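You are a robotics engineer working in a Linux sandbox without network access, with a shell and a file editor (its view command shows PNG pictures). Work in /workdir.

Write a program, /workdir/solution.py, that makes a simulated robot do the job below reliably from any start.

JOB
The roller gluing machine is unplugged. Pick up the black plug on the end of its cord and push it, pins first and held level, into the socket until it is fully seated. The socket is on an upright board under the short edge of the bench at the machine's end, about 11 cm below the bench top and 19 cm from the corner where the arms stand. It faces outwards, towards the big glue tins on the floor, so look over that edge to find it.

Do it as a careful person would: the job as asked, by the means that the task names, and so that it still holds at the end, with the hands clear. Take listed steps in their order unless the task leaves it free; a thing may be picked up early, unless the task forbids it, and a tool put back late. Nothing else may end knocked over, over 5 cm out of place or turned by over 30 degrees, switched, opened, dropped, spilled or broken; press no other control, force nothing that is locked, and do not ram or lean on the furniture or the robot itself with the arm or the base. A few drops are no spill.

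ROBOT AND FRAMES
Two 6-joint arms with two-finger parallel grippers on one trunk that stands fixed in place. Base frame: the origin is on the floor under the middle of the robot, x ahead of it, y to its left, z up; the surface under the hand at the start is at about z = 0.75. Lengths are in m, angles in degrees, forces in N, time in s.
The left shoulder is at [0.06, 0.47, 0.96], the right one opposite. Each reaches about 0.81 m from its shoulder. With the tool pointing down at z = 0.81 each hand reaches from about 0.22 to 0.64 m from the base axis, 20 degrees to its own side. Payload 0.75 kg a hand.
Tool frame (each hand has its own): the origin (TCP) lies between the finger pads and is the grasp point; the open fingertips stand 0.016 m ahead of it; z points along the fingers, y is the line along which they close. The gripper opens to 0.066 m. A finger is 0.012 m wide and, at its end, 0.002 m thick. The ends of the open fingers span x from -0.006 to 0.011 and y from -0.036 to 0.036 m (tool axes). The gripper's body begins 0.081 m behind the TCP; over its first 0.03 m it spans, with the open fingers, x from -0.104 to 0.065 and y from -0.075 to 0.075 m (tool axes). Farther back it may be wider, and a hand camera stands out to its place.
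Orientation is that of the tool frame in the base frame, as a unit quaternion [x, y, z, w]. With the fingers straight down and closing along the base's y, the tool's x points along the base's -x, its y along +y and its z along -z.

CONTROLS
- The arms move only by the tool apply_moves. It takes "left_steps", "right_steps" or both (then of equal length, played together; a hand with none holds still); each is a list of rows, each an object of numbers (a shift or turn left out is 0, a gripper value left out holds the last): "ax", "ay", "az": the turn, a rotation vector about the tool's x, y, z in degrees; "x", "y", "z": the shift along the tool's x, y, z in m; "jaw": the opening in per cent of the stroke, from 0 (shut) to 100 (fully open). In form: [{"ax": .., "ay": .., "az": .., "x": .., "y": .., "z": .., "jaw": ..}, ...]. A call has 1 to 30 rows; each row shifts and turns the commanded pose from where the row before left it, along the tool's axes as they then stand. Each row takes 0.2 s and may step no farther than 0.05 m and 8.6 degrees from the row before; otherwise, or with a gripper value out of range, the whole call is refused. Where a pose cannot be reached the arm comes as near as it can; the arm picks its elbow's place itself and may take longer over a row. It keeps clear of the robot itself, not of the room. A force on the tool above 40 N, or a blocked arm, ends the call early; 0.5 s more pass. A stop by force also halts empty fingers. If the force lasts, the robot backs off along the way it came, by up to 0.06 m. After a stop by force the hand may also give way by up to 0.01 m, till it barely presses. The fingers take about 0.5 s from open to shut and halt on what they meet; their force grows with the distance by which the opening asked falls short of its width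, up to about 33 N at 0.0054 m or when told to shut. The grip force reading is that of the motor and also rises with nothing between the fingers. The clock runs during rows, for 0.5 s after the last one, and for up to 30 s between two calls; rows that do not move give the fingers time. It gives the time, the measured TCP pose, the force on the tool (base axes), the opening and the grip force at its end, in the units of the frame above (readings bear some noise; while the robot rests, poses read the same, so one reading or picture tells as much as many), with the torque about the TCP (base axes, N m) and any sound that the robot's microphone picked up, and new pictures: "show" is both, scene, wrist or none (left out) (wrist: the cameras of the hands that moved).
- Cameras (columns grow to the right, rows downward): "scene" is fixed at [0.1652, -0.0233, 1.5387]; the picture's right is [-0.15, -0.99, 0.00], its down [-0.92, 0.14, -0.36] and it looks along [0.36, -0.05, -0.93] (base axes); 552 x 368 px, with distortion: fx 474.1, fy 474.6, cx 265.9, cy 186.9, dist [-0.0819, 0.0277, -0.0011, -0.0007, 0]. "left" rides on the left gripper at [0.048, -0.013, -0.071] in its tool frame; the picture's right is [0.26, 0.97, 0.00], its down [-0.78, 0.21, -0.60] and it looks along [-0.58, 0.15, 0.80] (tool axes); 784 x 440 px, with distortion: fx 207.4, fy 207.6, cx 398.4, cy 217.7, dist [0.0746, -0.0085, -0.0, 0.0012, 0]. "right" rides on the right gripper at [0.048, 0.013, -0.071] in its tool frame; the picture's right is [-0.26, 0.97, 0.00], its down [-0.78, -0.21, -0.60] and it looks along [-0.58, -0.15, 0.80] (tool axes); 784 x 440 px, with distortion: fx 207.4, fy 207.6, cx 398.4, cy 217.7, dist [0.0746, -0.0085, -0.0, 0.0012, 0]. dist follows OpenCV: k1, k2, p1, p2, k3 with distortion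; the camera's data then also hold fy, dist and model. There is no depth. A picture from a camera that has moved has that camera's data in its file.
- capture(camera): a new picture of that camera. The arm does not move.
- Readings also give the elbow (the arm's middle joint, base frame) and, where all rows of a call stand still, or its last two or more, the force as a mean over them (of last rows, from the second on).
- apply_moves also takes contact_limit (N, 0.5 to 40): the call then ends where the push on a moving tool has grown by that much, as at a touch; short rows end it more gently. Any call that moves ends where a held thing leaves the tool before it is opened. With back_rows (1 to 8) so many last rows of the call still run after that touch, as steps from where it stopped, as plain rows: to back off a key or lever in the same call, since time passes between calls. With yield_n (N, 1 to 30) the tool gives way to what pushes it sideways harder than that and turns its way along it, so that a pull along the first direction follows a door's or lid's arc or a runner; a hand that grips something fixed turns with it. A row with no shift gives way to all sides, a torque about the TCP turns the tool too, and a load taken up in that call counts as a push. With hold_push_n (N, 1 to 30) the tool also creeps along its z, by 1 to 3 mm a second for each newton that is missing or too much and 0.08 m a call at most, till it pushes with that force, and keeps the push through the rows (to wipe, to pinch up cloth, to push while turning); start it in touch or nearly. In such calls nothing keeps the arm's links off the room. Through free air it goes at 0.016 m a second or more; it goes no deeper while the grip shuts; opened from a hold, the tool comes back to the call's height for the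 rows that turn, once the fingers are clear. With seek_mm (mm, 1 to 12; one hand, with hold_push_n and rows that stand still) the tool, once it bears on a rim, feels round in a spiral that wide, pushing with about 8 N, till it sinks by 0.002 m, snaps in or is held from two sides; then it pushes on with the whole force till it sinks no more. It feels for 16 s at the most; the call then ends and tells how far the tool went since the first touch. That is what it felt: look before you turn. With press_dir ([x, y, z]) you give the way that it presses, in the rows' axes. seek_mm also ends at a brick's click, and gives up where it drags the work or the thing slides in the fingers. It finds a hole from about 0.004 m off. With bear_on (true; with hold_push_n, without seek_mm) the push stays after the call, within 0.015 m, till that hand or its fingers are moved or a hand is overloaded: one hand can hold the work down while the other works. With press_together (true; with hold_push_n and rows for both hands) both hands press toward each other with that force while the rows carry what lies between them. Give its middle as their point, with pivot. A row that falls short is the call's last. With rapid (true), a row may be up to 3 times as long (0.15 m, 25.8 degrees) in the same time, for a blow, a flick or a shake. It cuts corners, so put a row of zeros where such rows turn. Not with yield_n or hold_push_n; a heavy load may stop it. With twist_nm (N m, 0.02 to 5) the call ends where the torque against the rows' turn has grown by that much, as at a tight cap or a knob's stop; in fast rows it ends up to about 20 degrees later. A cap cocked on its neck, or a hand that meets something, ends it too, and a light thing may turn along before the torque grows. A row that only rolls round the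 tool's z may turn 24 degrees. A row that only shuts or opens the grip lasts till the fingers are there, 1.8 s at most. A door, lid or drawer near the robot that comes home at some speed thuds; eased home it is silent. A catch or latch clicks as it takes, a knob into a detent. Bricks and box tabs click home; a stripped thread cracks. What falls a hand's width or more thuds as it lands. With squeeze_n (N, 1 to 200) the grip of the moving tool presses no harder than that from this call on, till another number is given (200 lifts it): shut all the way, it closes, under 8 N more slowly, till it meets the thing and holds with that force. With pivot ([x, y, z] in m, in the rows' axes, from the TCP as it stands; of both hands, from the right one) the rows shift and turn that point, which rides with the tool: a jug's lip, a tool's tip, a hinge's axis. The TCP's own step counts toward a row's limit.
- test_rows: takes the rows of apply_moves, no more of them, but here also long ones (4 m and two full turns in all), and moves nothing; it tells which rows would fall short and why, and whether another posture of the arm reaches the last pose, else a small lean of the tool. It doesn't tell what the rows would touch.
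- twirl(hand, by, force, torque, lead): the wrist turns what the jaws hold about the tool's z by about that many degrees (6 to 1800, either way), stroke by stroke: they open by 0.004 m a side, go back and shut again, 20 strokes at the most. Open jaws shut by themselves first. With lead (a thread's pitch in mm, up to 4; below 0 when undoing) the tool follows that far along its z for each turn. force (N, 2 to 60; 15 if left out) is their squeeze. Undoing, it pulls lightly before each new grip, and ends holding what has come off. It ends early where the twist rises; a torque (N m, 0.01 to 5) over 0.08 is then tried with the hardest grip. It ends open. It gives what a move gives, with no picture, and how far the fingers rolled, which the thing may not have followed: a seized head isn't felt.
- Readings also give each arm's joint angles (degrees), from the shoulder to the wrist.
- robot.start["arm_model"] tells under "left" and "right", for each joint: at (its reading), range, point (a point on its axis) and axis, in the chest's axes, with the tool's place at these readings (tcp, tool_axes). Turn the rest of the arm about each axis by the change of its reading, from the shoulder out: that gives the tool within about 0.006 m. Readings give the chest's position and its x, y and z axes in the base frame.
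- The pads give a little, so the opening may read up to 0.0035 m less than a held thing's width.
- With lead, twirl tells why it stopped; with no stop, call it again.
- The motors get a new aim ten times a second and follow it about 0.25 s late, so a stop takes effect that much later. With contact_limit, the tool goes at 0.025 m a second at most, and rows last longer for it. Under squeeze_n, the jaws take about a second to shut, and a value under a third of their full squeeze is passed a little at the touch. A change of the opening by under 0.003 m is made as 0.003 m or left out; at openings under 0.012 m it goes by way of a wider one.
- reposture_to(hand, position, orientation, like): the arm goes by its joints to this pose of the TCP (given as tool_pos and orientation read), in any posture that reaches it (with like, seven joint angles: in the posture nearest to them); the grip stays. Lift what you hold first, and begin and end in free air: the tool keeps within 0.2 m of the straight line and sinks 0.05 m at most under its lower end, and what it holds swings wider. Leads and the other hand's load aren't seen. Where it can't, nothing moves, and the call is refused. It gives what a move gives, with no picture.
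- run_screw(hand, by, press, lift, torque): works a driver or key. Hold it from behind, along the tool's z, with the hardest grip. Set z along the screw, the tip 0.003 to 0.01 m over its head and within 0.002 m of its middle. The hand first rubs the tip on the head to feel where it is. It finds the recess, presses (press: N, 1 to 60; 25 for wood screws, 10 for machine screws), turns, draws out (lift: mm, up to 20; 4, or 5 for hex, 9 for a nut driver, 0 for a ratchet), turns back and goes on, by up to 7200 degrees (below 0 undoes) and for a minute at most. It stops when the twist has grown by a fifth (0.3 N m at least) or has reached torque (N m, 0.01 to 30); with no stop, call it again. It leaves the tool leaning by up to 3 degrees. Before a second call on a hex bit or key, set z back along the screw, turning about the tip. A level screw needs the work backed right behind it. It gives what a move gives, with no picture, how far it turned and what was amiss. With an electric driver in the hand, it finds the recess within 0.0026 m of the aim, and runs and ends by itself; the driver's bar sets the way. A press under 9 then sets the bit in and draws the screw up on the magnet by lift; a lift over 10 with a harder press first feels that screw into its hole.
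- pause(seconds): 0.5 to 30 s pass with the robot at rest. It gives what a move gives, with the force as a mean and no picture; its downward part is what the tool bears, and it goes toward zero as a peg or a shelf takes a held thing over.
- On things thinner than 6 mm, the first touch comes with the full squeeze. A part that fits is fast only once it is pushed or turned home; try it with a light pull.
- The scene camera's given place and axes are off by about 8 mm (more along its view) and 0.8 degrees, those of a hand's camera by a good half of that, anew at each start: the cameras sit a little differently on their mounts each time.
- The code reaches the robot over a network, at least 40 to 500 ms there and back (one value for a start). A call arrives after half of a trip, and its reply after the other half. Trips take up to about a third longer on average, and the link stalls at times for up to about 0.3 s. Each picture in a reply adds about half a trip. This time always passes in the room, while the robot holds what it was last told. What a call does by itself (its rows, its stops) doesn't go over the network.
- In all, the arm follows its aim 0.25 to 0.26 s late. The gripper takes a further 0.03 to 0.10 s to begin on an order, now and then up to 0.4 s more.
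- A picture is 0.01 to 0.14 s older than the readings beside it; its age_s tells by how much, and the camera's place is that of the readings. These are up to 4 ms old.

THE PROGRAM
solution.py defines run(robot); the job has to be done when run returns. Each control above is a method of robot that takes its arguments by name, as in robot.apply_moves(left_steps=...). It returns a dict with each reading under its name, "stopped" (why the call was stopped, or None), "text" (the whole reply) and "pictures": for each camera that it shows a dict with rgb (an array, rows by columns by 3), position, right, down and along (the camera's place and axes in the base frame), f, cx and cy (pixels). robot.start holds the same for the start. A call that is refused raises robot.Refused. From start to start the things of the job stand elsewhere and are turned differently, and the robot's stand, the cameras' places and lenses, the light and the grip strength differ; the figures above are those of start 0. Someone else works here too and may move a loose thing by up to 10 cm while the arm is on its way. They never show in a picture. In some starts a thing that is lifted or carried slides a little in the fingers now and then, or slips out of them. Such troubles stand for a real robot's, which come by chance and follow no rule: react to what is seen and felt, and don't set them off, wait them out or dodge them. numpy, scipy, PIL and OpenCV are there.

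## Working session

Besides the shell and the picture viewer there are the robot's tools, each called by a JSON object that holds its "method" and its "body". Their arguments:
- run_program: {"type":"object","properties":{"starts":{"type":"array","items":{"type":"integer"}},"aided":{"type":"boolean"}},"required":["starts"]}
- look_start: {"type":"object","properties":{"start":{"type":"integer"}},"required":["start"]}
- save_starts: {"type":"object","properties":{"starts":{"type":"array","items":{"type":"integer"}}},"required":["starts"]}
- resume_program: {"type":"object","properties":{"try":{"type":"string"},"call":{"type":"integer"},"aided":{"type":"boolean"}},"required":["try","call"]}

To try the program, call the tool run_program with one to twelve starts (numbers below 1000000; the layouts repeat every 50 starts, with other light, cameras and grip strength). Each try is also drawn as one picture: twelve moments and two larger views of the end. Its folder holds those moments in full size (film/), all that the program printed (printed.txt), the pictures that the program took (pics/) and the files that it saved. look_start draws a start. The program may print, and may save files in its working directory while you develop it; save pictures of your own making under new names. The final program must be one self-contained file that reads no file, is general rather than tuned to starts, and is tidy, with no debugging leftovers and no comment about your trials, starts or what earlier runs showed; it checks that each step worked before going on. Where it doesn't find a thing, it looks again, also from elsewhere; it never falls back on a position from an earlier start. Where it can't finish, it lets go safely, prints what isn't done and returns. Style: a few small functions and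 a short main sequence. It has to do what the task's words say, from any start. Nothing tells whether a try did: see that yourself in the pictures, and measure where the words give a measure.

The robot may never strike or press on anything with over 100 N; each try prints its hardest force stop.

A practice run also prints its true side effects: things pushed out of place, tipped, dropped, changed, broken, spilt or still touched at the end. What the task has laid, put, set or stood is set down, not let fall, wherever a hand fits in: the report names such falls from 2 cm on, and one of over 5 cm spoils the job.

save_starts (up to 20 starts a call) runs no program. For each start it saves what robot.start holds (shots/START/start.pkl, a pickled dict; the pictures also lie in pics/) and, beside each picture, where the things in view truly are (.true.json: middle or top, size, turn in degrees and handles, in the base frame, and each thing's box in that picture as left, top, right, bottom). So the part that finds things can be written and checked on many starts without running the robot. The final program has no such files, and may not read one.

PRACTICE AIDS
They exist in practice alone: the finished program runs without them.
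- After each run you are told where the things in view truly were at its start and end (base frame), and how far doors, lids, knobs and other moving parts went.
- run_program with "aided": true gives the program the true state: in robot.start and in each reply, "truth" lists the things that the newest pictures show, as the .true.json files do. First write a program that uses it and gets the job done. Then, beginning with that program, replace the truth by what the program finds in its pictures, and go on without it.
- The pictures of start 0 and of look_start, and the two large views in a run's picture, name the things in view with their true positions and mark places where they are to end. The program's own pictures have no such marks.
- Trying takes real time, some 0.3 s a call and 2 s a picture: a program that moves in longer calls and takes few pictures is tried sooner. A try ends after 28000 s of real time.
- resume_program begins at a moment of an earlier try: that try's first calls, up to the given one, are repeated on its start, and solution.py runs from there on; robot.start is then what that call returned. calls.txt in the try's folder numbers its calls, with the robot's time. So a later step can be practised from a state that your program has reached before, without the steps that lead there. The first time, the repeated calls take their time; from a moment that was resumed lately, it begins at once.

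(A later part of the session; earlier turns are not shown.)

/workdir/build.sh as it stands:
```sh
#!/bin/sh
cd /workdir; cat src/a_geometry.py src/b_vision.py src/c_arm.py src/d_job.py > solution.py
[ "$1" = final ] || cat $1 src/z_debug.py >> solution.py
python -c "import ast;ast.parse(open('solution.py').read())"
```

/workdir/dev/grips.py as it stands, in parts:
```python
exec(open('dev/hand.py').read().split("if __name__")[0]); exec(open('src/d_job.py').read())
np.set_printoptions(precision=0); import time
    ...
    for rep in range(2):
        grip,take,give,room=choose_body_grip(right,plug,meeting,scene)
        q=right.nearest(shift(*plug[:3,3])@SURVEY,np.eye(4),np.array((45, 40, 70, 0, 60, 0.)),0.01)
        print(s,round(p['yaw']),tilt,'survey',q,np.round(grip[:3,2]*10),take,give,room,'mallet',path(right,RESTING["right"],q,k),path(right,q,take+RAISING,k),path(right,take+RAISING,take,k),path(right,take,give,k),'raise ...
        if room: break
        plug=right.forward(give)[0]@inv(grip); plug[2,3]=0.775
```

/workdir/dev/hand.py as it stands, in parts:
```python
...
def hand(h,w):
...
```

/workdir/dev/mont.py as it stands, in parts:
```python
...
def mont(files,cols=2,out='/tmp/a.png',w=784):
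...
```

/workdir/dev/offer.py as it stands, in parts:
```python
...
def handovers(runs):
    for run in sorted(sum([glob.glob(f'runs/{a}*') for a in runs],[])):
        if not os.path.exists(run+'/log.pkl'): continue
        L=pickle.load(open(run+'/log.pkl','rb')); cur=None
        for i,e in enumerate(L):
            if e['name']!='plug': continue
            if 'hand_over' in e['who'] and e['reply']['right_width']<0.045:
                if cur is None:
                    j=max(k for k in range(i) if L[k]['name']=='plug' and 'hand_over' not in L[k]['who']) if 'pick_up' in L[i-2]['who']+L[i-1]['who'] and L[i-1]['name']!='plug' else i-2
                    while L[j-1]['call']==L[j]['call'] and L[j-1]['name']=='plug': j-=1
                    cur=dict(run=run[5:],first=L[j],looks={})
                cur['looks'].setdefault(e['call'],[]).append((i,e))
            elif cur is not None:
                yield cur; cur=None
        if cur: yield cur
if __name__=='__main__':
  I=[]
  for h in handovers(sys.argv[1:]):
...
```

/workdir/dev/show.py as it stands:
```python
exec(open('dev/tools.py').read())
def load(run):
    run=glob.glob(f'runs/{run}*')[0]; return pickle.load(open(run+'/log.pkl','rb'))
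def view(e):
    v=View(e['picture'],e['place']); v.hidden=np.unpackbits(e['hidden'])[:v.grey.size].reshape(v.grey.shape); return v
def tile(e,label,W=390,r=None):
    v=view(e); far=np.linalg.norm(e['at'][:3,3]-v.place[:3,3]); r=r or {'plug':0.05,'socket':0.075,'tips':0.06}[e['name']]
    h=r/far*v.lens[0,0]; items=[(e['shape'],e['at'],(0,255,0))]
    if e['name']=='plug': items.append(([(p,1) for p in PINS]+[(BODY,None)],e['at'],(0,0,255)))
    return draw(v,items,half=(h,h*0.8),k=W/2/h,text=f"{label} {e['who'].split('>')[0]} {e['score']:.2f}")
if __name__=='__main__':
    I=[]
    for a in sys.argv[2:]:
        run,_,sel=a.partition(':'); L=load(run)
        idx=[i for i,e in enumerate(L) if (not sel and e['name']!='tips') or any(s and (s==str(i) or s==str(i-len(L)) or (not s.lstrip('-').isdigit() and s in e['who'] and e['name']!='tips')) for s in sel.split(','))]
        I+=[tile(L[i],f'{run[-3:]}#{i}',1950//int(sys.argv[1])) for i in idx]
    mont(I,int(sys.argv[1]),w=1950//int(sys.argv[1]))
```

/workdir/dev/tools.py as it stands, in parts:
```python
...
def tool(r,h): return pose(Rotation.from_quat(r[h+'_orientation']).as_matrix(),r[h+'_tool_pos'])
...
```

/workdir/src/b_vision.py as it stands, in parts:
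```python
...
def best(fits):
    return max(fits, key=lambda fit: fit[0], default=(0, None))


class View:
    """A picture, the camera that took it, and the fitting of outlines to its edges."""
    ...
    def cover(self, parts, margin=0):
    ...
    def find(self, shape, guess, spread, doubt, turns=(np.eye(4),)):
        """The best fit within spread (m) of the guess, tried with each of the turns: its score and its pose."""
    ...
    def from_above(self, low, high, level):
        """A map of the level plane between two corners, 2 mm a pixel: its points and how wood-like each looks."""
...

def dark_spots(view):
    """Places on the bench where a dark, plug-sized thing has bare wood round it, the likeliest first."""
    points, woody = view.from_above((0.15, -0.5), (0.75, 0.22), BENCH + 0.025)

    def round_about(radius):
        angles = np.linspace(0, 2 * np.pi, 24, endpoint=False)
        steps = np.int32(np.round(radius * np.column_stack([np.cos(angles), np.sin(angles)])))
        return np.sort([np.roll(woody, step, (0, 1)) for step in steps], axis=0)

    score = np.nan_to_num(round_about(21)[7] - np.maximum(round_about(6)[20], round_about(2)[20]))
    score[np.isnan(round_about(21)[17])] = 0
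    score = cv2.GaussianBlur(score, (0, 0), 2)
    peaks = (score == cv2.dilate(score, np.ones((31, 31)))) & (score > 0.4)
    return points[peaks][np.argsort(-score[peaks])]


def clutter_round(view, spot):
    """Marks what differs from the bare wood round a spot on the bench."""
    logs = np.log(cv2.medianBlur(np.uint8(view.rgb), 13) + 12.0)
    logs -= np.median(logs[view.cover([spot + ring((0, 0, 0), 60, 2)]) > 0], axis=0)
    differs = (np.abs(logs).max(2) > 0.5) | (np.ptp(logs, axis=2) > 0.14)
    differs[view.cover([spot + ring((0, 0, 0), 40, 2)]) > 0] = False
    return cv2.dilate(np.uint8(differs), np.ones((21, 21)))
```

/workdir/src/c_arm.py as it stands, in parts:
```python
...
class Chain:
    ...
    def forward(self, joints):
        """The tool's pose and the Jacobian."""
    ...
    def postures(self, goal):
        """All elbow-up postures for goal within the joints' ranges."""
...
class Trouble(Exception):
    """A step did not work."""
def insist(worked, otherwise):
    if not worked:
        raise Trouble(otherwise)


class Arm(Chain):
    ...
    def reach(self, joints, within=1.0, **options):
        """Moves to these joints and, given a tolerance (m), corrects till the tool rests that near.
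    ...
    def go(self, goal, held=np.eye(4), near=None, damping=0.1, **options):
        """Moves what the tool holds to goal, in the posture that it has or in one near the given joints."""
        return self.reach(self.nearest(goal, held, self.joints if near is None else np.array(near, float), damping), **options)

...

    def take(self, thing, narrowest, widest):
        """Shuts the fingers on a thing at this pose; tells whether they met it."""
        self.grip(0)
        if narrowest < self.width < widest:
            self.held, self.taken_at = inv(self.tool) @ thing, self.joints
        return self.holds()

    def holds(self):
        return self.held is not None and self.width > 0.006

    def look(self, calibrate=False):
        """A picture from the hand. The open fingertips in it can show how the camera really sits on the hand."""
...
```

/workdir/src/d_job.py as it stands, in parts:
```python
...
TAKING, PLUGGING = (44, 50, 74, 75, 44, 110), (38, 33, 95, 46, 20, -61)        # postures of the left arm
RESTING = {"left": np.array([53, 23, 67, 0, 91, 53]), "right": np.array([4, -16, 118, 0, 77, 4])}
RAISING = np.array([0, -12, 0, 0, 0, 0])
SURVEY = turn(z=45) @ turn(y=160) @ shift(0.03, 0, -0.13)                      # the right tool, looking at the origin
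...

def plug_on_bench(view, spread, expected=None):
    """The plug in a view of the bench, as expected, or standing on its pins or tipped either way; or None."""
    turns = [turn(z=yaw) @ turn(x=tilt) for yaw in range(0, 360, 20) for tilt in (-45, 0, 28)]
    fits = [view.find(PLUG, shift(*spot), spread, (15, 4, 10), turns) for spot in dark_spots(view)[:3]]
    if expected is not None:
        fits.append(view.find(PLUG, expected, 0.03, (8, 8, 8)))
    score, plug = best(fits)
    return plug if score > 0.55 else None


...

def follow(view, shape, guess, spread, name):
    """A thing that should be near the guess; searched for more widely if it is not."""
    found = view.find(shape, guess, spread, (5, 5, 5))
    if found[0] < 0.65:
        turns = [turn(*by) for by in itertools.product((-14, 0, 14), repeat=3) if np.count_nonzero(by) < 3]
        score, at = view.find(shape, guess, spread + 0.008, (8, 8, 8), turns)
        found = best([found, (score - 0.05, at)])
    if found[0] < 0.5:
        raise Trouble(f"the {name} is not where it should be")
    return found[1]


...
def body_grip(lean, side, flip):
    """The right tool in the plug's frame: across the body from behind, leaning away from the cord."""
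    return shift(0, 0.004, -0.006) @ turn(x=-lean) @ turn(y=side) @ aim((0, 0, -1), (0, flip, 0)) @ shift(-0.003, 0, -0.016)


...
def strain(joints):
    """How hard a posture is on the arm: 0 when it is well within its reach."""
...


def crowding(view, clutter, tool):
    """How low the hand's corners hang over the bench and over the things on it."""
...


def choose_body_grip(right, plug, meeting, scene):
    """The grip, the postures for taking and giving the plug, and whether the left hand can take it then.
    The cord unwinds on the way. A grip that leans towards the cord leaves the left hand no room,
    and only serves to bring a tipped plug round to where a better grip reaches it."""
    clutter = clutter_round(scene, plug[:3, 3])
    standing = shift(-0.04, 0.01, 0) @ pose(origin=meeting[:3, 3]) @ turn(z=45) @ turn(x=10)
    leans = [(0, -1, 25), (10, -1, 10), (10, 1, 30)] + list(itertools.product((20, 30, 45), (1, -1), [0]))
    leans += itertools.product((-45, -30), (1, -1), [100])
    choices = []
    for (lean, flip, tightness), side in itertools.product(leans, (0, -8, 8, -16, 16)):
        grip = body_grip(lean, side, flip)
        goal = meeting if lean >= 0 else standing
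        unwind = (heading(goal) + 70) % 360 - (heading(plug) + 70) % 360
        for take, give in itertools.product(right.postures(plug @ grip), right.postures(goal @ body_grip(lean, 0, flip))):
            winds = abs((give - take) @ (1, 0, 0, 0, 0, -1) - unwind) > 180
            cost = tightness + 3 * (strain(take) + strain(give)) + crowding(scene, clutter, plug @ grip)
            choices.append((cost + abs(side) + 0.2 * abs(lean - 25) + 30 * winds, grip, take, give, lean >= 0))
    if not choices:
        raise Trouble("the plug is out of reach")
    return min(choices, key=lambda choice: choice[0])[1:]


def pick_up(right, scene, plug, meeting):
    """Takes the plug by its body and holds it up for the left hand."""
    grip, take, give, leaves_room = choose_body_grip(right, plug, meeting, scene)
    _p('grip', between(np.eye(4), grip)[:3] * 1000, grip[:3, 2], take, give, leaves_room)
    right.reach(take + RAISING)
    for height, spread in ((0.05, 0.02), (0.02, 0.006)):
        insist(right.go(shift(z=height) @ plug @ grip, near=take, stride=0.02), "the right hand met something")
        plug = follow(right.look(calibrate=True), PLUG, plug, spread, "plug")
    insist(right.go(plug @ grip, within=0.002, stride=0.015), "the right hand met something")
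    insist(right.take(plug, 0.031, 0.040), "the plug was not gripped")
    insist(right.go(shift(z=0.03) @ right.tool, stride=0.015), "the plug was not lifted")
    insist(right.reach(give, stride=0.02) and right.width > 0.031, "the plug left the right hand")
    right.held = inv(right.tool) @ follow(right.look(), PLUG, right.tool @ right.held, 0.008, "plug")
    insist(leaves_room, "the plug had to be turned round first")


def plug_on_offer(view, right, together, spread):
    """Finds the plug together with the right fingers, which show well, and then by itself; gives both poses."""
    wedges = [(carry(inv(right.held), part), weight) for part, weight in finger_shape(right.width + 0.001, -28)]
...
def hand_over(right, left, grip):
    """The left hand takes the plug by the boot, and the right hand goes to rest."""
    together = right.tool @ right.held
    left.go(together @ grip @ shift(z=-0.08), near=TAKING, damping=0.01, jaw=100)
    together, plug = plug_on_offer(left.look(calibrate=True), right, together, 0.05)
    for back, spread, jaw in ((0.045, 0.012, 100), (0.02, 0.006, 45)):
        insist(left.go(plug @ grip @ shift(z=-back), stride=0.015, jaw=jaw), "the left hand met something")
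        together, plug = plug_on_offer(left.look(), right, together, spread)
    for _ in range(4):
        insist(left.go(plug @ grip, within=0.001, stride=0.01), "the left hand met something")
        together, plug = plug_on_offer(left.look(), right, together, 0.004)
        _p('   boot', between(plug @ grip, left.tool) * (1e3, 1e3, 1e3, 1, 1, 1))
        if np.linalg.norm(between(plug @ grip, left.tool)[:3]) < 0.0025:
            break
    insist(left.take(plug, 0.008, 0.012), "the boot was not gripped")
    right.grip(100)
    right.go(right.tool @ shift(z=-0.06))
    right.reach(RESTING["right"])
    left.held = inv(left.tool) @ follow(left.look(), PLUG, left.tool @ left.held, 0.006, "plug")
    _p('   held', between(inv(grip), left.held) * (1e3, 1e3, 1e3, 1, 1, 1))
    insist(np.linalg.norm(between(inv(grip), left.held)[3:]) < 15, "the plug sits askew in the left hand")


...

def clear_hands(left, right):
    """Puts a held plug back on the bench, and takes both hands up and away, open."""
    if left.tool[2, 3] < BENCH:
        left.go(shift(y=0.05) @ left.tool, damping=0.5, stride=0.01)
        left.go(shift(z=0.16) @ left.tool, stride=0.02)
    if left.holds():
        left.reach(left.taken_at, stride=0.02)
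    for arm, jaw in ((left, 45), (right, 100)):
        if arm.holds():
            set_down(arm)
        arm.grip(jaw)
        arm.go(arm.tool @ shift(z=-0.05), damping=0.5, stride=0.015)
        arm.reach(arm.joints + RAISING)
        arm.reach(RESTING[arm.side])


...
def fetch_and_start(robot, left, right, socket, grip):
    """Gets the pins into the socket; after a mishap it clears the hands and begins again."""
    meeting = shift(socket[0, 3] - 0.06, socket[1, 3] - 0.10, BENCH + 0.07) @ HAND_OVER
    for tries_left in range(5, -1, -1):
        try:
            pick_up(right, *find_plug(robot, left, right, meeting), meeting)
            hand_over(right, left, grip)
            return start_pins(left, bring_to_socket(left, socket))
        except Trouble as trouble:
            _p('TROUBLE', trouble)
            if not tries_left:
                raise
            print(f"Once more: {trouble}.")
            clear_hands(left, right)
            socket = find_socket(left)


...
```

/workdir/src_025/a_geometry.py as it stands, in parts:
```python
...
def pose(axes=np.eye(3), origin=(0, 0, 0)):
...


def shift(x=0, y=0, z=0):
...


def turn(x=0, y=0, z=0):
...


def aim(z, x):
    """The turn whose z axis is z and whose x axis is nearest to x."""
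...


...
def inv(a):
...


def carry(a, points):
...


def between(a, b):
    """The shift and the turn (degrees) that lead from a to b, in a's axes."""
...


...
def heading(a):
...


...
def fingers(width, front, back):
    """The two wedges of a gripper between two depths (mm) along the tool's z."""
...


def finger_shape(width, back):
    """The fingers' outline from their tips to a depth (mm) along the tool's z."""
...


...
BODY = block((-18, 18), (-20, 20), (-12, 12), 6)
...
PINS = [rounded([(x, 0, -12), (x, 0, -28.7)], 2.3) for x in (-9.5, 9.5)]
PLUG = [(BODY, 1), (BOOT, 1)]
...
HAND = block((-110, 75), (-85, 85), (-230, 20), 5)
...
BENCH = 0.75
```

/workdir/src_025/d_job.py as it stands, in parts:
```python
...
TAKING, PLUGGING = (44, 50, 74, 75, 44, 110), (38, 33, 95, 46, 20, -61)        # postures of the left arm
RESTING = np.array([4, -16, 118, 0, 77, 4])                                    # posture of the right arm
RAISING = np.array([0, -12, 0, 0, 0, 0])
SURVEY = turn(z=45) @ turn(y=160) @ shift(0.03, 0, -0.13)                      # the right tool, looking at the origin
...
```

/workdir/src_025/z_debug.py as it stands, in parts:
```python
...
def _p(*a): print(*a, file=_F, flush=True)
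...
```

View /tmp/a.png

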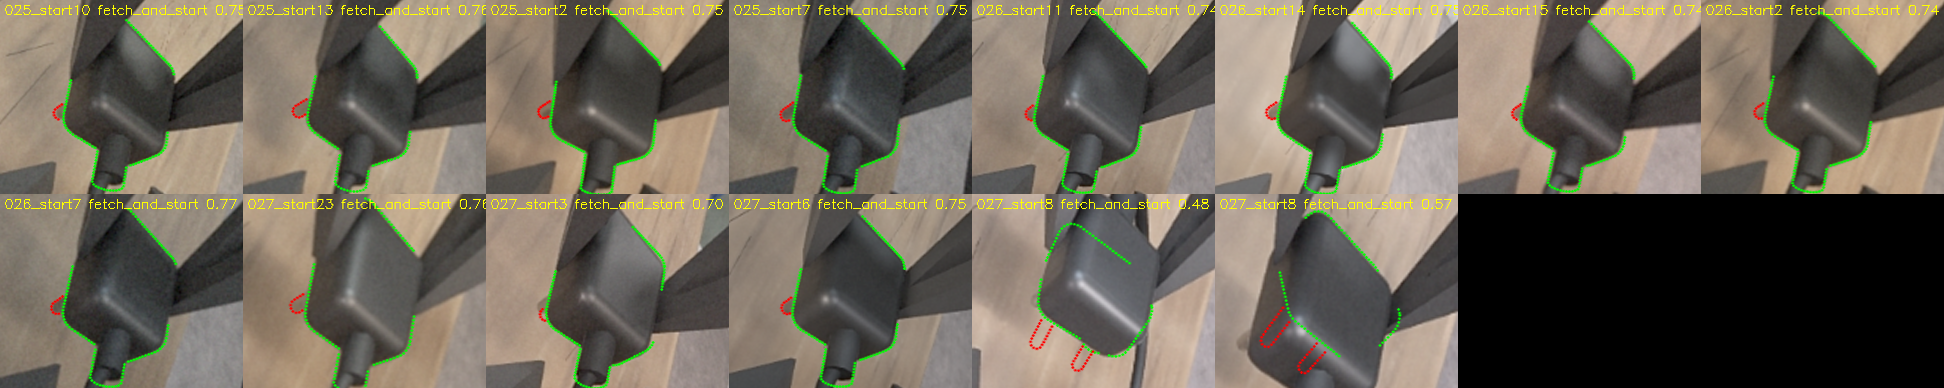

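```bash
cd /workdir && cat > /tmp/t.py <<'EOF'
exec(open('dev/offer.py').read().split("if __name__=='__main__':\n  I")[0])
import time
I=[]
def square(held):
    y=np.array([0,np.sign(held[1,0]),0]); z=held[:3,2]*(1,0,1)
    return pose(aim(z,y)[:3,:3],held[:3,3]*(1,0,1))
for h in handovers(sys.argv[1:]):
    f=h['first']; rt=tool(f['reply'],'right'); held=square(inv(rt)@f['guess']); w=f['reply']['right_width']
    wedges=[(carry(inv(held),part),wt) for part,wt in finger_shape(w+0.001,-28)]
    alone=PLUG+[(p,None) for p,_ in wedges]
    turns=[turn(z=yaw)@turn(x=tilt) for yaw in (-7,0,7) for tilt in (-16,-8,0,8,16)]
    p=rt@held; out=[]; t0=time.process_time()
    for n,(c,es) in enumerate(h['looks'].items()):
        e=es[0][1]; v=view(e); old=es[-1][1]; sp=[0.05,0.012,0.006,0.004,0.004,0.004,0.004][n]
        s,tog=v.find(PLUG+wedges,p,sp,(6,6,6),turns)
        a=v.find(alone,tog,0.006,(6,6,6),turns); b=v.find(alone,p,sp,(6,6,6),turns)
        s2,p=best([a,b]); d=between(old['at'],p)
        out.append(f"{s:.2f}/{a[0]:.2f}/{b[0]:.2f}({np.linalg.norm(d[:3])*1000:.0f},{np.linalg.norm(d[3:]):.0f})")
        if n==min(2,len(h['looks'])-1): I.append(tile(dict(e,at=p,score=s2,shape=alone),h['run'],243))
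    print(h['run'],' '.join(out[:5]),f'{time.process_time()-t0:.0f}s',flush=True)
mont(I,8,w=243)
EOF
python /tmp/t.py 025 026 027
```

```text
025_start10 0.78/0.76/0.76(3,6) 0.76/0.75/0.75(1,3) 0.74/0.75/0.74(2,4) 0.70/0.76/0.76(1,3) 7s
025_start13 0.76/0.75/0.75(2,6) 0.71/0.74/0.74(1,4) 0.69/0.76/0.76(1,5) 0.65/0.76/0.76(1,4) 6s
025_start2 0.69/0.75/0.75(12,5) 0.65/0.74/0.74(10,5) 0.62/0.74/0.74(8,3) 0.58/0.72/0.72(9,4) 0.58/0.73/0.73(9,5) 10s
025_start7 0.80/0.76/0.76(6,7) 0.76/0.74/0.74(2,2) 0.68/0.76/0.75(2,2) 0.62/0.75/0.75(2,3) 7s
026_start11 0.76/0.75/0.74(0,1) 0.76/0.76/0.76(0,0) 0.74/0.75/0.75(0,1) 0.68/0.76/0.75(0,1) 9s
026_start14 0.80/0.75/0.74(3,3) 0.77/0.74/0.75(0,1) 0.75/0.76/0.75(0,0) 0.70/0.75/0.75(0,1) 8s
026_start15 0.76/0.72/0.72(5,4) 0.70/0.74/0.73(0,1) 0.67/0.74/0.74(0,0) 0.65/0.74/0.75(0,0) 7s
026_start2 0.75/0.76/0.77(2,3) 0.69/0.75/0.75(1,1) 0.64/0.75/0.75(0,1) 0.65/0.74/0.74(0,0) 7s
026_start7 0.76/0.76/0.76(2,1) 0.69/0.75/0.76(0,1) 0.66/0.77/0.77(0,1) 0.62/0.76/0.75(0,0) 7s
027_start23 0.73/0.76/0.76(4,5) 0.74/0.76/0.76(8,17) 8s
027_start3 0.72/0.75/0.75(0,3) 0.58/0.74/0.75(0,1) 0.56/0.75/0.75(0,2) 0.52/0.73/0.74(0,1) 0.54/0.75/0.75(0,1) 10s
027_start6 0.79/0.75/0.75(1,4) 0.77/0.75/0.75(0,0) 0.73/0.76/0.76(0,1) 0.69/0.75/0.75(0,0) 8s
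027_start8 0.46/0.63/0.79(3,2) 0.63/0.53/0.53(1,11) 7s
027_start8 0.58/0.63/0.75(1,2) 0.54/0.75/0.76(1,1) 0.53/0.76/0.76(1,1) 0.40/0.75/0.75(0,0) 0.41/0.76/0.76(1,1) 11s
```

```bash
cd /workdir && python - <<'EOF'
p='src/c_arm.py'; s=open(p).read()
def sub(a,b):
    global s
    assert s.count(a)==1,a
    s=s.replace(a,b)
sub('''    def take(self, thing, narrowest, widest):
        """Shuts the fingers on a thing at this pose; tells whether they met it."""
        self.grip(0)
        if narrowest < self.width < widest:
            self.held, self.taken_at = inv(self.tool) @ thing, self.joints
''','''    def take(self, held, narrowest, widest):
        """Shuts the fingers on a thing at this pose in the tool's frame; tells whether they met it."""
        self.grip(0)
        if narrowest < self.width < widest:
            self.held, self.taken_at = held, self.joints
''')
open(p,'w').write(s)

p='src/b_vision.py'; s=open(p).read()
sub('''def dark_spots(view):
    """Places on the bench where a dark, plug-sized thing has bare wood round it, the likeliest first."""
    points, woody = view.from_above((0.15, -0.5), (0.75, 0.22), BENCH + 0.025)
''','''def dark_spots(view, corner):
    """Places on the bench where a dark, plug-sized thing has bare wood round it, the likeliest first."""
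    points, woody = view.from_above(corner + (-0.08, -0.42), corner + (0.46, 0.08), BENCH + 0.025)
''')
sub('''    peaks = (score == cv2.dilate(score, np.ones((31, 31)))) & (score > 0.4)
''','''    peaks = (score == cv2.dilate(score, np.ones((31, 31)))) & (score > 0.4)
    peaks[:35], peaks[-35:], peaks[:, :35], peaks[:, -35:] = (False,) * 4
''')
open(p,'w').write(s)

p='src/d_job.py'; s=open(p).read()
sub('''RESTING = {"left": np.array([53, 23, 67, 0, 91, 53]), "right": np.array([4, -16, 118, 0, 77, 4])}
''','''RESTING = np.array([4, -16, 118, 0, 77, 4])
''')
s=s.replace('RESTING["right"]','RESTING').replace('RESTING[arm.side]','RESTING')
old=s[s.index('def plug_on_bench('):s.index('def follow(')]
sub(old,'''def plug_on_bench(view, corner, spread, expected=None):
    """The plug in a view of the bench, as expected, or standing on its pins or tipped either way; or None."""
    turns = [turn(z=yaw) @ turn(x=tilt) for yaw in range(0, 360, 20) for tilt in (-45, 0, 28)]
    fits = [view.find(PLUG, shift(*spot), spread, (15, 4, 10), turns) for spot in dark_spots(view, corner)[:3]]
    if expected is not None:
        fits.append(view.find(PLUG, expected, 0.03, (8, 8, 8)))
    score, plug = best(fits)
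    if score < 0.55:
        return None
    boot_in_bench = plug[2, 1] > np.sin(np.radians(37))        # then the outline was matched end for end
    return plug @ turn(z=180 * boot_in_bench)


def find_plug(robot, left, right, socket):
    """The plug as the right hand sees it, and the scene camera's view, shifted to agree with that."""
    corner = socket[:2, 3] - (0.19, 0)
    scene = View(robot.capture(camera="scene")["pictures"]["scene"])
    scene.hidden = scene.cover([carry(arm.tool, HAND) for arm in (left, right)])
    seen = plug_on_bench(scene, corner, 0.008)
    spots = [shift(*corner + step, BENCH + 0.025) for step in ((0.13, -0.1), (0.05, -0.18), (0.19, -0.07))]
    for spot in spots if seen is None else [seen] + spots:
        right.go(shift(*spot[:3, 3]) @ SURVEY, near=(45, 40, 70, 0, 60, 0), damping=0.01, jaw=100)
        plug = plug_on_bench(right.look(calibrate=True), corner, 0.025, seen)
        if plug is not None:
            if spot is seen and np.linalg.norm((plug - seen)[:2, 3]) < 0.05:
                scene.place = shift(*(plug - seen)[:3, 3]) @ scene.place
            return scene, plug
    raise Trouble("the plug was not found")


''')
old=s[s.index('def choose_body_grip('):s.index('def clear_hands(')]
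sub(old,'''def choose_body_grip(right, plug, meeting, scene):
    """The grip, the plug's pose in it, the postures for taking and giving, and whether the left hand has room then.
    The cord unwinds on the way. A grip that leans towards the cord leaves no room,
    and only serves to stand a tipped plug up, so that a better grip reaches it."""
    clutter = clutter_round(scene, plug[:3, 3])
    standing = shift(*meeting[:3, 3]) @ turn(z=-20) @ turn(x=12)
    leans = [(-45, -1, 100), (-30, -1, 100), (0, -1, 25), (10, -1, 10), (10, 1, 30)]
    leans += itertools.product((20, 30, 45), (1, -1), [0])
    choices = []
    for (lean, flip, tightness), side in itertools.product(leans, (0, -8, 8, -16, 16)):
        grip, squared, goal = body_grip(lean, side, flip), body_grip(lean, 0, flip), meeting if lean >= 0 else standing
        unwind = (heading(goal) + 70) % 360 - (heading(plug) + 70) % 360
        for take, give in itertools.product(right.postures(plug @ grip), right.postures(goal @ squared)):
            winds = abs((give - take) @ (1, 0, 0, 0, 0, -1) - unwind) > 180
            cost = tightness + 3 * (strain(take) + strain(give)) + crowding(scene, clutter, plug @ grip)
            choices.append((cost + abs(side) + 0.2 * abs(lean - 25) + 30 * winds, grip, inv(squared), take, give, lean >= 0))
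    insist(choices, "the plug is out of reach")
    return min(choices, key=lambda choice: choice[0])[1:]


def pick_up(right, scene, plug, meeting):
    """Takes the plug by its body and holds it up for the left hand."""
    grip, held, take, give, leaves_room = choose_body_grip(right, plug, meeting, scene)
    _p('grip', between(np.eye(4), grip)[:3] * 1000, grip[:3, 2], take, give, leaves_room)
    right.reach(take + RAISING)
    for height, spread in ((0.05, 0.02), (0.02, 0.006)):
        insist(right.go(shift(z=height) @ plug @ grip, near=take, stride=0.02), "the right hand met something")
        plug = follow(right.look(calibrate=True), PLUG, plug, spread, "plug")
    insist(right.go(plug @ grip, within=0.002, stride=0.015), "the right hand met something")
    insist(right.take(held, 0.031, 0.040), "the plug was not gripped")
    insist(right.go(shift(z=0.03) @ right.tool, stride=0.015), "the plug was not lifted")
    insist(right.reach(give, stride=0.02) and right.width > 0.031, "the plug left the right hand")
    if not leaves_room:
        right.taken_at = right.joints
        raise Trouble("the plug had to be stood up first")


def plug_on_offer(view, right, guess, spread):
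    """The plug between the right fingers, as the left hand sees it."""
    shape = PLUG + [(carry(inv(right.held), part), None) for part in fingers(right.width + 0.001, 16, -60)]
    turns = [turn(z=yaw) @ turn(x=tilt) for yaw in (-7, 0, 7) for tilt in (-16, -8, 0, 8, 16)]
    score, plug = view.find(shape, guess, spread, (6, 6, 6), turns)
    return plug if score > 0.65 else follow(view, shape, guess, spread + 0.01, "plug")


def hand_over(right, left, grip):
    """The left hand takes the plug by the boot, and the right hand goes to rest."""
    plug = right.tool @ right.held
    for back, spread, jaw in ((0.08, 0.05, 100), (0.045, 0.012, 100), (0.02, 0.006, 45)):
        done = left.go(plug @ grip @ shift(z=-back), near=TAKING, damping=0.01, stride=back / 2, jaw=jaw)
        insist(done, "the left hand met something")
        plug = plug_on_offer(left.look(calibrate=back > 0.05), right, plug, spread)
    for _ in range(4):
        insist(left.go(plug @ grip, within=0.001, stride=0.01), "the left hand met something")
        plug = plug_on_offer(left.look(), right, plug, 0.004)
        _p('   boot', between(plug @ grip, left.tool) * (1e3, 1e3, 1e3, 1, 1, 1))
        if np.linalg.norm(between(plug @ grip, left.tool)[:3]) < 0.0025:
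            break
    insist(left.take(inv(left.tool) @ plug, 0.008, 0.012), "the boot was not gripped")
    right.grip(100)
    right.go(right.tool @ shift(z=-0.06))
    right.reach(RESTING)
    left.held = inv(left.tool) @ follow(left.look(), PLUG, left.tool @ left.held, 0.006, "plug")
    _p('   held', between(inv(grip), left.held) * (1e3, 1e3, 1e3, 1, 1, 1))
    insist(np.linalg.norm(between(inv(grip), left.held)[3:]) < 15, "the plug sits askew in the left hand")


def set_down(arm):
    """Lowers the held plug on to the bench where it was taken: turned elsewhere, its cord would twist it over."""
    plug = arm.forward(arm.taken_at)[0] @ arm.held
    plug = shift(z=BENCH - carry(plug, np.vstack([BODY] + PINS))[:, 2].min()) @ plug
    arm.go(shift(z=0.03) @ plug, arm.held, arm.taken_at, stride=0.02)
    arm.go(shift(z=-0.003) @ plug, arm.held, stride=0.01)


''')
sub('''    if left.holds():
        left.reach(left.taken_at, stride=0.02)
''','')
sub("find_plug(robot, left, right, meeting), meeting)","find_plug(robot, left, right, socket), meeting)")
open(p,'w').write(s)
EOF
sed -i 's/RESTING\["right"\]/RESTING/; s/grip,take,give,room=/grip,held,take,give,room=/' dev/grips.py
./build.sh; python dev/grips.py 3 8 | cut -c1-200; grep -h 'hand_over>go' runs/026_start{2,14}/debug.txt runs/027_start6/debug.txt | grep left | cut -c1-150
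```

```text
3 -55 -45 survey [47. 21. 98. -1. 41.  3.] [-3.  7. -7.] [41. 55. 56. 17. 68. -1.] [  34.   30.  117.  120.   34. -147.] False mallet 127 132 89 89 raised z 903
3 -55 -45 survey [ 46.  12. 111.  -1.  37.   2.] [-3. -5. -8.] [ 44.  61.  44.   4.  93. 171.] [ 34.  35.  89.  37.  51. -94.] True mallet 154 140 103 58 raised z 898
8 -54 -45 survey [ 54.  19. 102.  -5.  40.  12.] [-3.  7. -7.] [46. 51. 65. 18. 63.  2.] [  34.   30.  117.  120.   34. -147.] False mallet 153 169 134 105 raised z 899
8 -54 -45 survey [ 46.  12. 111.  -1.  37.   2.] [-3. -3. -9.] [ 43.  51.  62.   6.  75. 166.] [ 38.  35.  85.  23.  54. -80.] True mallet 154 138 101 64 raised z 898
  c19 fetch_and_start>hand_over>go>reach>lead_to left p[387.6  58.4 891.2] q[ 37.3  27.2  99.   64.9  45.3 103.7] lag[ 0.1 -1.7  0.5 -0.6 -0.6  0.6] w
  c21 fetch_and_start>hand_over>go>reach>lead_to left p[391.5  34.5 860.3] q[38.6 33.5 98.9 80.9 42.6 96.5] lag[ 0.1  0.9 -0.7  0.3 -0.5 -0.1] w66.0 F
  c23 fetch_and_start>hand_over>go>reach>lead_to left p[390.   15.5 840.5] q[41.2 36.8 98.6 90.3 38.8 89.2] lag[ 0.1  0.7 -0.4  0.5 -0.3 -0.6] w30.0 F
  c25 fetch_and_start>hand_over>go>reach>lead_to left p[390.4   1.9 830. ] q[42.4 39.5 95.8 90.7 38.  89.8] lag[ 0.2  0.7 -0.7 -0.4 -0.5  0.4] w30.0 F
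  c17 fetch_and_start>hand_over>go>reach>lead_to left p[416.5  10.9 869.4] q[ 37.8  39.1  87.3  76.2  48.2 104.7] lag[ 0.2 -1.7 -0.5 -0.1 -0.4  0.4] w
  c19 fetch_and_start>hand_over>go>reach>lead_to left p[415.5 -23.1 847.6] q[ 39.8  48.1  73.8  69.9  53.6 114.2] lag[ 0.2  0.6 -0.4  0.2  0.3  0.2] w
  c21 fetch_and_start>hand_over>go>reach>lead_to left p[408.5 -41.5 831.2] q[ 42.3  49.9  73.6  72.6  48.9 111.9] lag[ 0.2  0.6  0.7  1.1 -0.5 -0.9] w
  c23 fetch_and_start>hand_over>go>reach>lead_to left p[405.4 -59.1 823. ] q[ 44.1  52.3  70.5  72.4  47.  112.8] lag[ 0.1  0.7 -0.3  0.6 -0.2 -0.4] w
  c18 fetch_and_start>hand_over>go>reach>lead_to left p[425.4  12.4 875.7] q[ 37.2  39.4  84.4  71.8  49.3 111.1] lag[ 0.1 -1.5 -0.5 -0.1 -0.4  0.3] w
  c20 fetch_and_start>hand_over>go>reach>lead_to left p[431.3 -14.  863.2] q[ 38.6  45.7  74.7  68.6  52.  112.8] lag[ 0.3  0.8 -0.8 -0.6  0.3  0.6] w
  c22 fetch_and_start>hand_over>go>reach>lead_to left p[426.7 -34.8 848.2] q[ 40.9  48.9  71.1  67.8  49.9 114.4] lag[ 0.2  0.6 -0.1  0.2 -0.7  0. ] w
  c24 fetch_and_start>hand_over>go>reach>lead_to left p[424.7 -49.6 837.1] q[ 42.4  51.8  67.   65.6  49.3 117.9] lag[ 0.3  0.7 -0.4 -0.  -0.5  0.3] w
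```

```bash
cd /workdir && sed 's/^        if room: break/        lift=right.nearest(shift(z=0.03)@right.forward(take)[0],np.eye(4),take); F=[right.forward(q)[0] for q in np.linspace(lift,give,15)]; print("   path: plug z",round(1000*min(carry(f@held,np.vstack([BODY]+PINS))[:,2].min() for f in F)),"hand z",round(1000*min(carry(f,HAND_CORNERS)[:,2].min() for f in F)),"max y",round(1000*max((f@held)[1,3]-k[1] for f in F)),"at give",round(1000*carry(F[-1],HAND_CORNERS)[:,2].min()))\n&/' dev/grips.py > dev/grips2.py; python dev/grips2.py | grep -B1 path | grep -v '^--' | paste - - | sed 's/survey.*mallet//' | awk '{print $1,$2,$3,$(NF-12),$(NF-11),$(NF-10),$(NF-9),$(NF-8),$(NF-7),$(NF-6),$(NF-5),$(NF-4),$(NF-3),$(NF-2),$(NF-1),$NF}' | column -c 200
```

```text
bash: column: command not found
```

```bash
cd /workdir && python dev/grips2.py > /tmp/g.txt; grep -v path /tmp/g.txt | cut -d' ' -f1-3 | paste - <(grep path /tmp/g.txt | sed 's/path://') | tr -s ' ' | paste - - 
```

```text
0 -4 21	 plug z 776 hand z 854 max y -86 at give 855	1 -123 4	 plug z 779 hand z 863 max y -83 at give 871
2 89 0	 plug z 760 hand z 845 max y -85 at give 855	3 -55 -45	 plug z 778 hand z 808 max y -16 at give 808
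3 -55 -45	 plug z 773 hand z 853 max y -86 at give 855	4 -125 1	 plug z 778 hand z 873 max y -96 at give 885
5 168 0	 plug z 780 hand z 861 max y -100 at give 871	6 101 0	 plug z 775 hand z 861 max y -87 at give 871
7 151 5	 plug z 778 hand z 865 max y -100 at give 871	8 -54 -45	 plug z 778 hand z 808 max y -13 at give 808
8 -54 -45	 plug z 774 hand z 869 max y -96 at give 871	9 -85 6	 plug z 780 hand z 892 max y -82 at give 905
10 14 27	 plug z 780 hand z 870 max y -100 at give 871	11 68 25	 plug z 755 hand z 826 max y -100 at give 829
12 116 14	 plug z 742 hand z 823 max y -100 at give 829	13 -163 1	 plug z 778 hand z 853 max y -100 at give 871
14 91 0	 plug z 762 hand z 836 max y -46 at give 855	15 8 27	 plug z 780 hand z 870 max y -34 at give 871
16 170 3	 plug z 778 hand z 862 max y -100 at give 871	17 -167 5	 plug z 777 hand z 859 max y -73 at give 871
18 49 1	 plug z 778 hand z 867 max y -29 at give 885	19 -99 4	 plug z 780 hand z 867 max y -98 at give 871
20 -84 30	 plug z 776 hand z 817 max y -75 at give 817	21 87 4	 plug z 776 hand z 863 max y -98 at give 871
22 57 27	 plug z 780 hand z 870 max y -100 at give 871	23 46 28	 plug z 760 hand z 826 max y -100 at give 829
24 95 2	 plug z 776 hand z 860 max y -96 at give 871	25 102 0	 plug z 774 hand z 861 max y -72 at give 871
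26 -157 7	 plug z 778 hand z 862 max y -100 at give 871	27 64 27	 plug z 779 hand z 869 max y -98 at give 871
28 26 29	 plug z 764 hand z 827 max y -91 at give 829	29 115 9	 plug z 773 hand z 854 max y -100 at give 855
```

```bash
cd /workdir && python - <<'EOF'
p='src/d_job.py'; s=open(p).read()
def sub(a,b):
    global s
    assert s.count(a)==1,a
    s=s.replace(a,b)
sub('''    insist(right.go(shift(z=0.03) @ right.tool, stride=0.015), "the plug was not lifted")
    insist(right.reach(give, stride=0.02) and right.width > 0.031, "the plug left the right hand")
''','''    insist(right.go(shift(z=0.04) @ right.tool, stride=0.015), "the plug was not lifted")
    for joints in (give + RAISING / 2, give):
        insist(right.reach(joints, stride=0.02) and right.width > 0.031, "the plug left the right hand")
''')
sub('''    arm.go(shift(z=0.03) @ plug, arm.held, arm.taken_at, stride=0.02)
    arm.go(shift(z=-0.003) @ plug, arm.held, stride=0.01)
''','''    arm.reach(arm.taken_at + RAISING / 2, stride=0.02)
    arm.go(shift(z=-0.003) @ plug, arm.held, stride=0.01)
''')
open(p,'w').write(s)
EOF
./build.sh
```

```text
(no output)
```

{"method": "run_program", "body": {"starts": [3,8,53,58,23], "aided": true}}

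```text
start 3: the program ran to its end; ended at 324 s after 184 calls; force stops 0; side effects: none; picture: runs/028_start3/film.png
truly, at the start (base frame, m): roller gluing machine plug middle [0.443, -0.06, 0.766], turned -55.0 degrees; socket middle [0.48, -0.002, 0.64], turned -180.0 degrees; wooden mallet middle [0.744, -0.316, 0.804], turned 151.0 degrees; roller gluing machine cord middle [0.576, 0.002, 0.661]; tangle of rubber bands middle [0.665, -0.12, 0.769], turned 105.0 degrees
truly, at the end (base frame, m): roller gluing machine plug middle [0.48, 0.012, 0.64], turned 1.0 degrees; socket middle [0.48, -0.002, 0.64], turned -180.0 degrees; roller gluing machine cord middle [0.605, 0.011, 0.708]; tangle of rubber bands middle [0.665, -0.12, 0.769], turned 105.0 degrees; tangle of rubber bands middle [0.723, -0.105, 0.769], turned 105.0 degrees; white work tray middle [0.615, -0.385, 0.765], turned 90.0 degrees; batch card middle [0.602, -0.57, 0.759], turned 99.0 degrees; glued block of batch cards middle [0.598, -0.575, 0.755], turned 92.0 degrees; wooden mallet middle [0.744, -0.316, 0.804], turned 151.0 degrees; tangle of rubber bands middle [0.687, -0.204, 0.769], turned 105.0 degrees; rubber band tin middle [0.716, -0.195, 0.769], turned 105.0 degrees; rubber stamp middle [0.595, -0.7, 0.79], turned 90.0 degrees
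Once more: the plug had to be stood up first.
Once more: the plug left the right hand.
Once more: the plug had to be stood up first.
The plug is seated in the socket.

start 8: the program ran to its end; ended at 173 s after 99 calls; force stops 0; side effects: none; picture: runs/028_start8/film.png
truly, at the start (base frame, m): roller gluing machine plug middle [0.396, -0.041, 0.766], turned -54.0 degrees; socket middle [0.48, -0.002, 0.64], turned -180.0 degrees; roller gluing machine cord middle [0.558, 0.003, 0.661]; wooden mallet middle [0.744, -0.316, 0.804], turned 151.0 degrees; tangle of rubber bands middle [0.665, -0.12, 0.769], turned 105.0 degrees
truly, at the end (base frame, m): roller gluing machine plug middle [0.48, 0.012, 0.64], turned 1.0 degrees; socket middle [0.48, -0.002, 0.64], turned -180.0 degrees; roller gluing machine cord middle [0.603, 0.017, 0.698]; tangle of rubber bands middle [0.665, -0.12, 0.769], turned 105.0 degrees; tangle of rubber bands middle [0.723, -0.105, 0.769], turned 105.0 degrees; white work tray middle [0.615, -0.385, 0.765], turned 90.0 degrees; batch card middle [0.602, -0.57, 0.759], turned 99.0 degrees; glued block of batch cards middle [0.598, -0.575, 0.755], turned 92.0 degrees; tangle of rubber bands middle [0.687, -0.204, 0.769], turned 105.0 degrees; wooden mallet middle [0.744, -0.316, 0.804], turned 151.0 degrees; rubber band tin middle [0.716, -0.195, 0.769], turned 105.0 degrees; rubber stamp middle [0.595, -0.7, 0.79], turned 90.0 degrees; tangle of rubber bands middle [0.745, -0.187, 0.769], turned 105.0 degrees
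Once more: the plug had to be stood up first.
The plug is seated in the socket.

start 53: the program ran to its end; ended at 220 s after 135 calls; force stops 0; side effects: none; picture: runs/028_start53/film.png
truly, at the start (base frame, m): roller gluing machine plug middle [0.443, -0.06, 0.766], turned -55.0 degrees; socket middle [0.48, -0.002, 0.64], turned -180.0 degrees; roller gluing machine cord middle [0.576, 0.002, 0.661]
truly, at the end (base frame, m): roller gluing machine plug middle [0.48, 0.012, 0.64], turned 0.0 degrees; socket middle [0.48, -0.002, 0.64], turned -180.0 degrees; roller gluing machine cord middle [0.605, 0.011, 0.708]; tangle of rubber bands middle [0.665, -0.12, 0.769], turned 105.0 degrees; tangle of rubber bands middle [0.723, -0.105, 0.769], turned 105.0 degrees; white work tray middle [0.615, -0.385, 0.765], turned 90.0 degrees; batch card middle [0.602, -0.57, 0.759], turned 99.0 degrees; glued block of batch cards middle [0.598, -0.575, 0.755], turned 92.0 degrees; wooden mallet middle [0.744, -0.316, 0.804], turned 151.0 degrees; rubber band tin middle [0.716, -0.195, 0.769], turned 105.0 degrees
Once more: the plug had to be stood up first.
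Once more: the plug had to be stood up first.
The plug is seated in the socket.

start 58: the program ran to its end; ended at 176 s after 103 calls; force stops 0; side effects: none; picture: runs/028_start58/film.png
truly, at the start (base frame, m): roller gluing machine plug middle [0.396, -0.041, 0.766], turned -54.0 degrees; socket middle [0.48, -0.002, 0.64], turned -180.0 degrees
truly, at the end (base frame, m): roller gluing machine plug middle [0.48, 0.012, 0.64], turned 0.0 degrees; socket middle [0.48, -0.002, 0.64], turned -180.0 degrees; roller gluing machine cord middle [0.605, -0.002, 0.58]; tangle of rubber bands middle [0.665, -0.12, 0.769], turned 105.0 degrees; tangle of rubber bands middle [0.723, -0.105, 0.769], turned 105.0 degrees; white work tray middle [0.615, -0.385, 0.765], turned 90.0 degrees; batch card middle [0.602, -0.57, 0.759], turned 99.0 degrees; glued block of batch cards middle [0.598, -0.575, 0.755], turned 92.0 degrees; wooden mallet middle [0.744, -0.316, 0.804], turned 151.0 degrees; rubber band tin middle [0.716, -0.195, 0.769], turned 105.0 degrees; rubber stamp middle [0.595, -0.7, 0.79], turned 90.0 degrees
Once more: the plug had to be stood up first.
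The plug is seated in the socket.

start 23: the program ran to its end; ended at 162 s after 102 calls; force stops 0; side effects: none; picture: runs/028_start23/film.png
truly, at the start (base frame, m): roller gluing machine plug middle [0.505, -0.136, 0.769], turned 46.0 degrees; socket middle [0.48, -0.002, 0.64], turned -180.0 degrees; wooden mallet middle [0.744, -0.316, 0.804], turned 151.0 degrees; white work tray middle [0.615, -0.385, 0.765], turned 90.0 degrees; tangle of rubber bands middle [0.687, -0.204, 0.769], turned 105.0 degrees; tangle of rubber bands middle [0.665, -0.12, 0.769], turned 105.0 degrees; tangle of rubber bands middle [0.709, -0.285, 0.769], turned 105.0 degrees; rubber band tin middle [0.716, -0.195, 0.769], turned 105.0 degrees; tangle of rubber bands middle [0.745, -0.187, 0.769], turned 105.0 degrees; glue pot lid middle [0.77, -0.409, 0.834], turned 90.0 degrees; tangle of rubber bands middle [0.723, -0.105, 0.769], turned 105.0 degrees; tangle of rubber bands middle [0.767, -0.269, 0.769], turned 105.0 degrees; roller gluing machine cord middle [0.692, -0.011, 0.668]; batch card middle [0.602, -0.57, 0.759], turned 99.0 degrees
truly, at the end (base frame, m): roller gluing machine plug middle [0.48, 0.012, 0.64], turned 1.0 degrees; socket middle [0.48, -0.002, 0.64], turned -180.0 degrees; tangle of rubber bands middle [0.665, -0.12, 0.769], turned 105.0 degrees; roller gluing machine cord middle [0.713, 0.009, 0.584]; white work tray middle [0.615, -0.385, 0.765], turned 90.0 degrees; batch card middle [0.602, -0.57, 0.759], turned 99.0 degrees; glued block of batch cards middle [0.598, -0.575, 0.755], turned 92.0 degrees; wooden mallet middle [0.744, -0.316, 0.804], turned 151.0 degrees; rubber band tin middle [0.716, -0.195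, 0.769], turned 105.0 degrees; rubber stamp middle [0.595, -0.7, 0.79], turned 90.0 degrees
Once more: the plug was not lifted.
The plug is seated in the socket.
```

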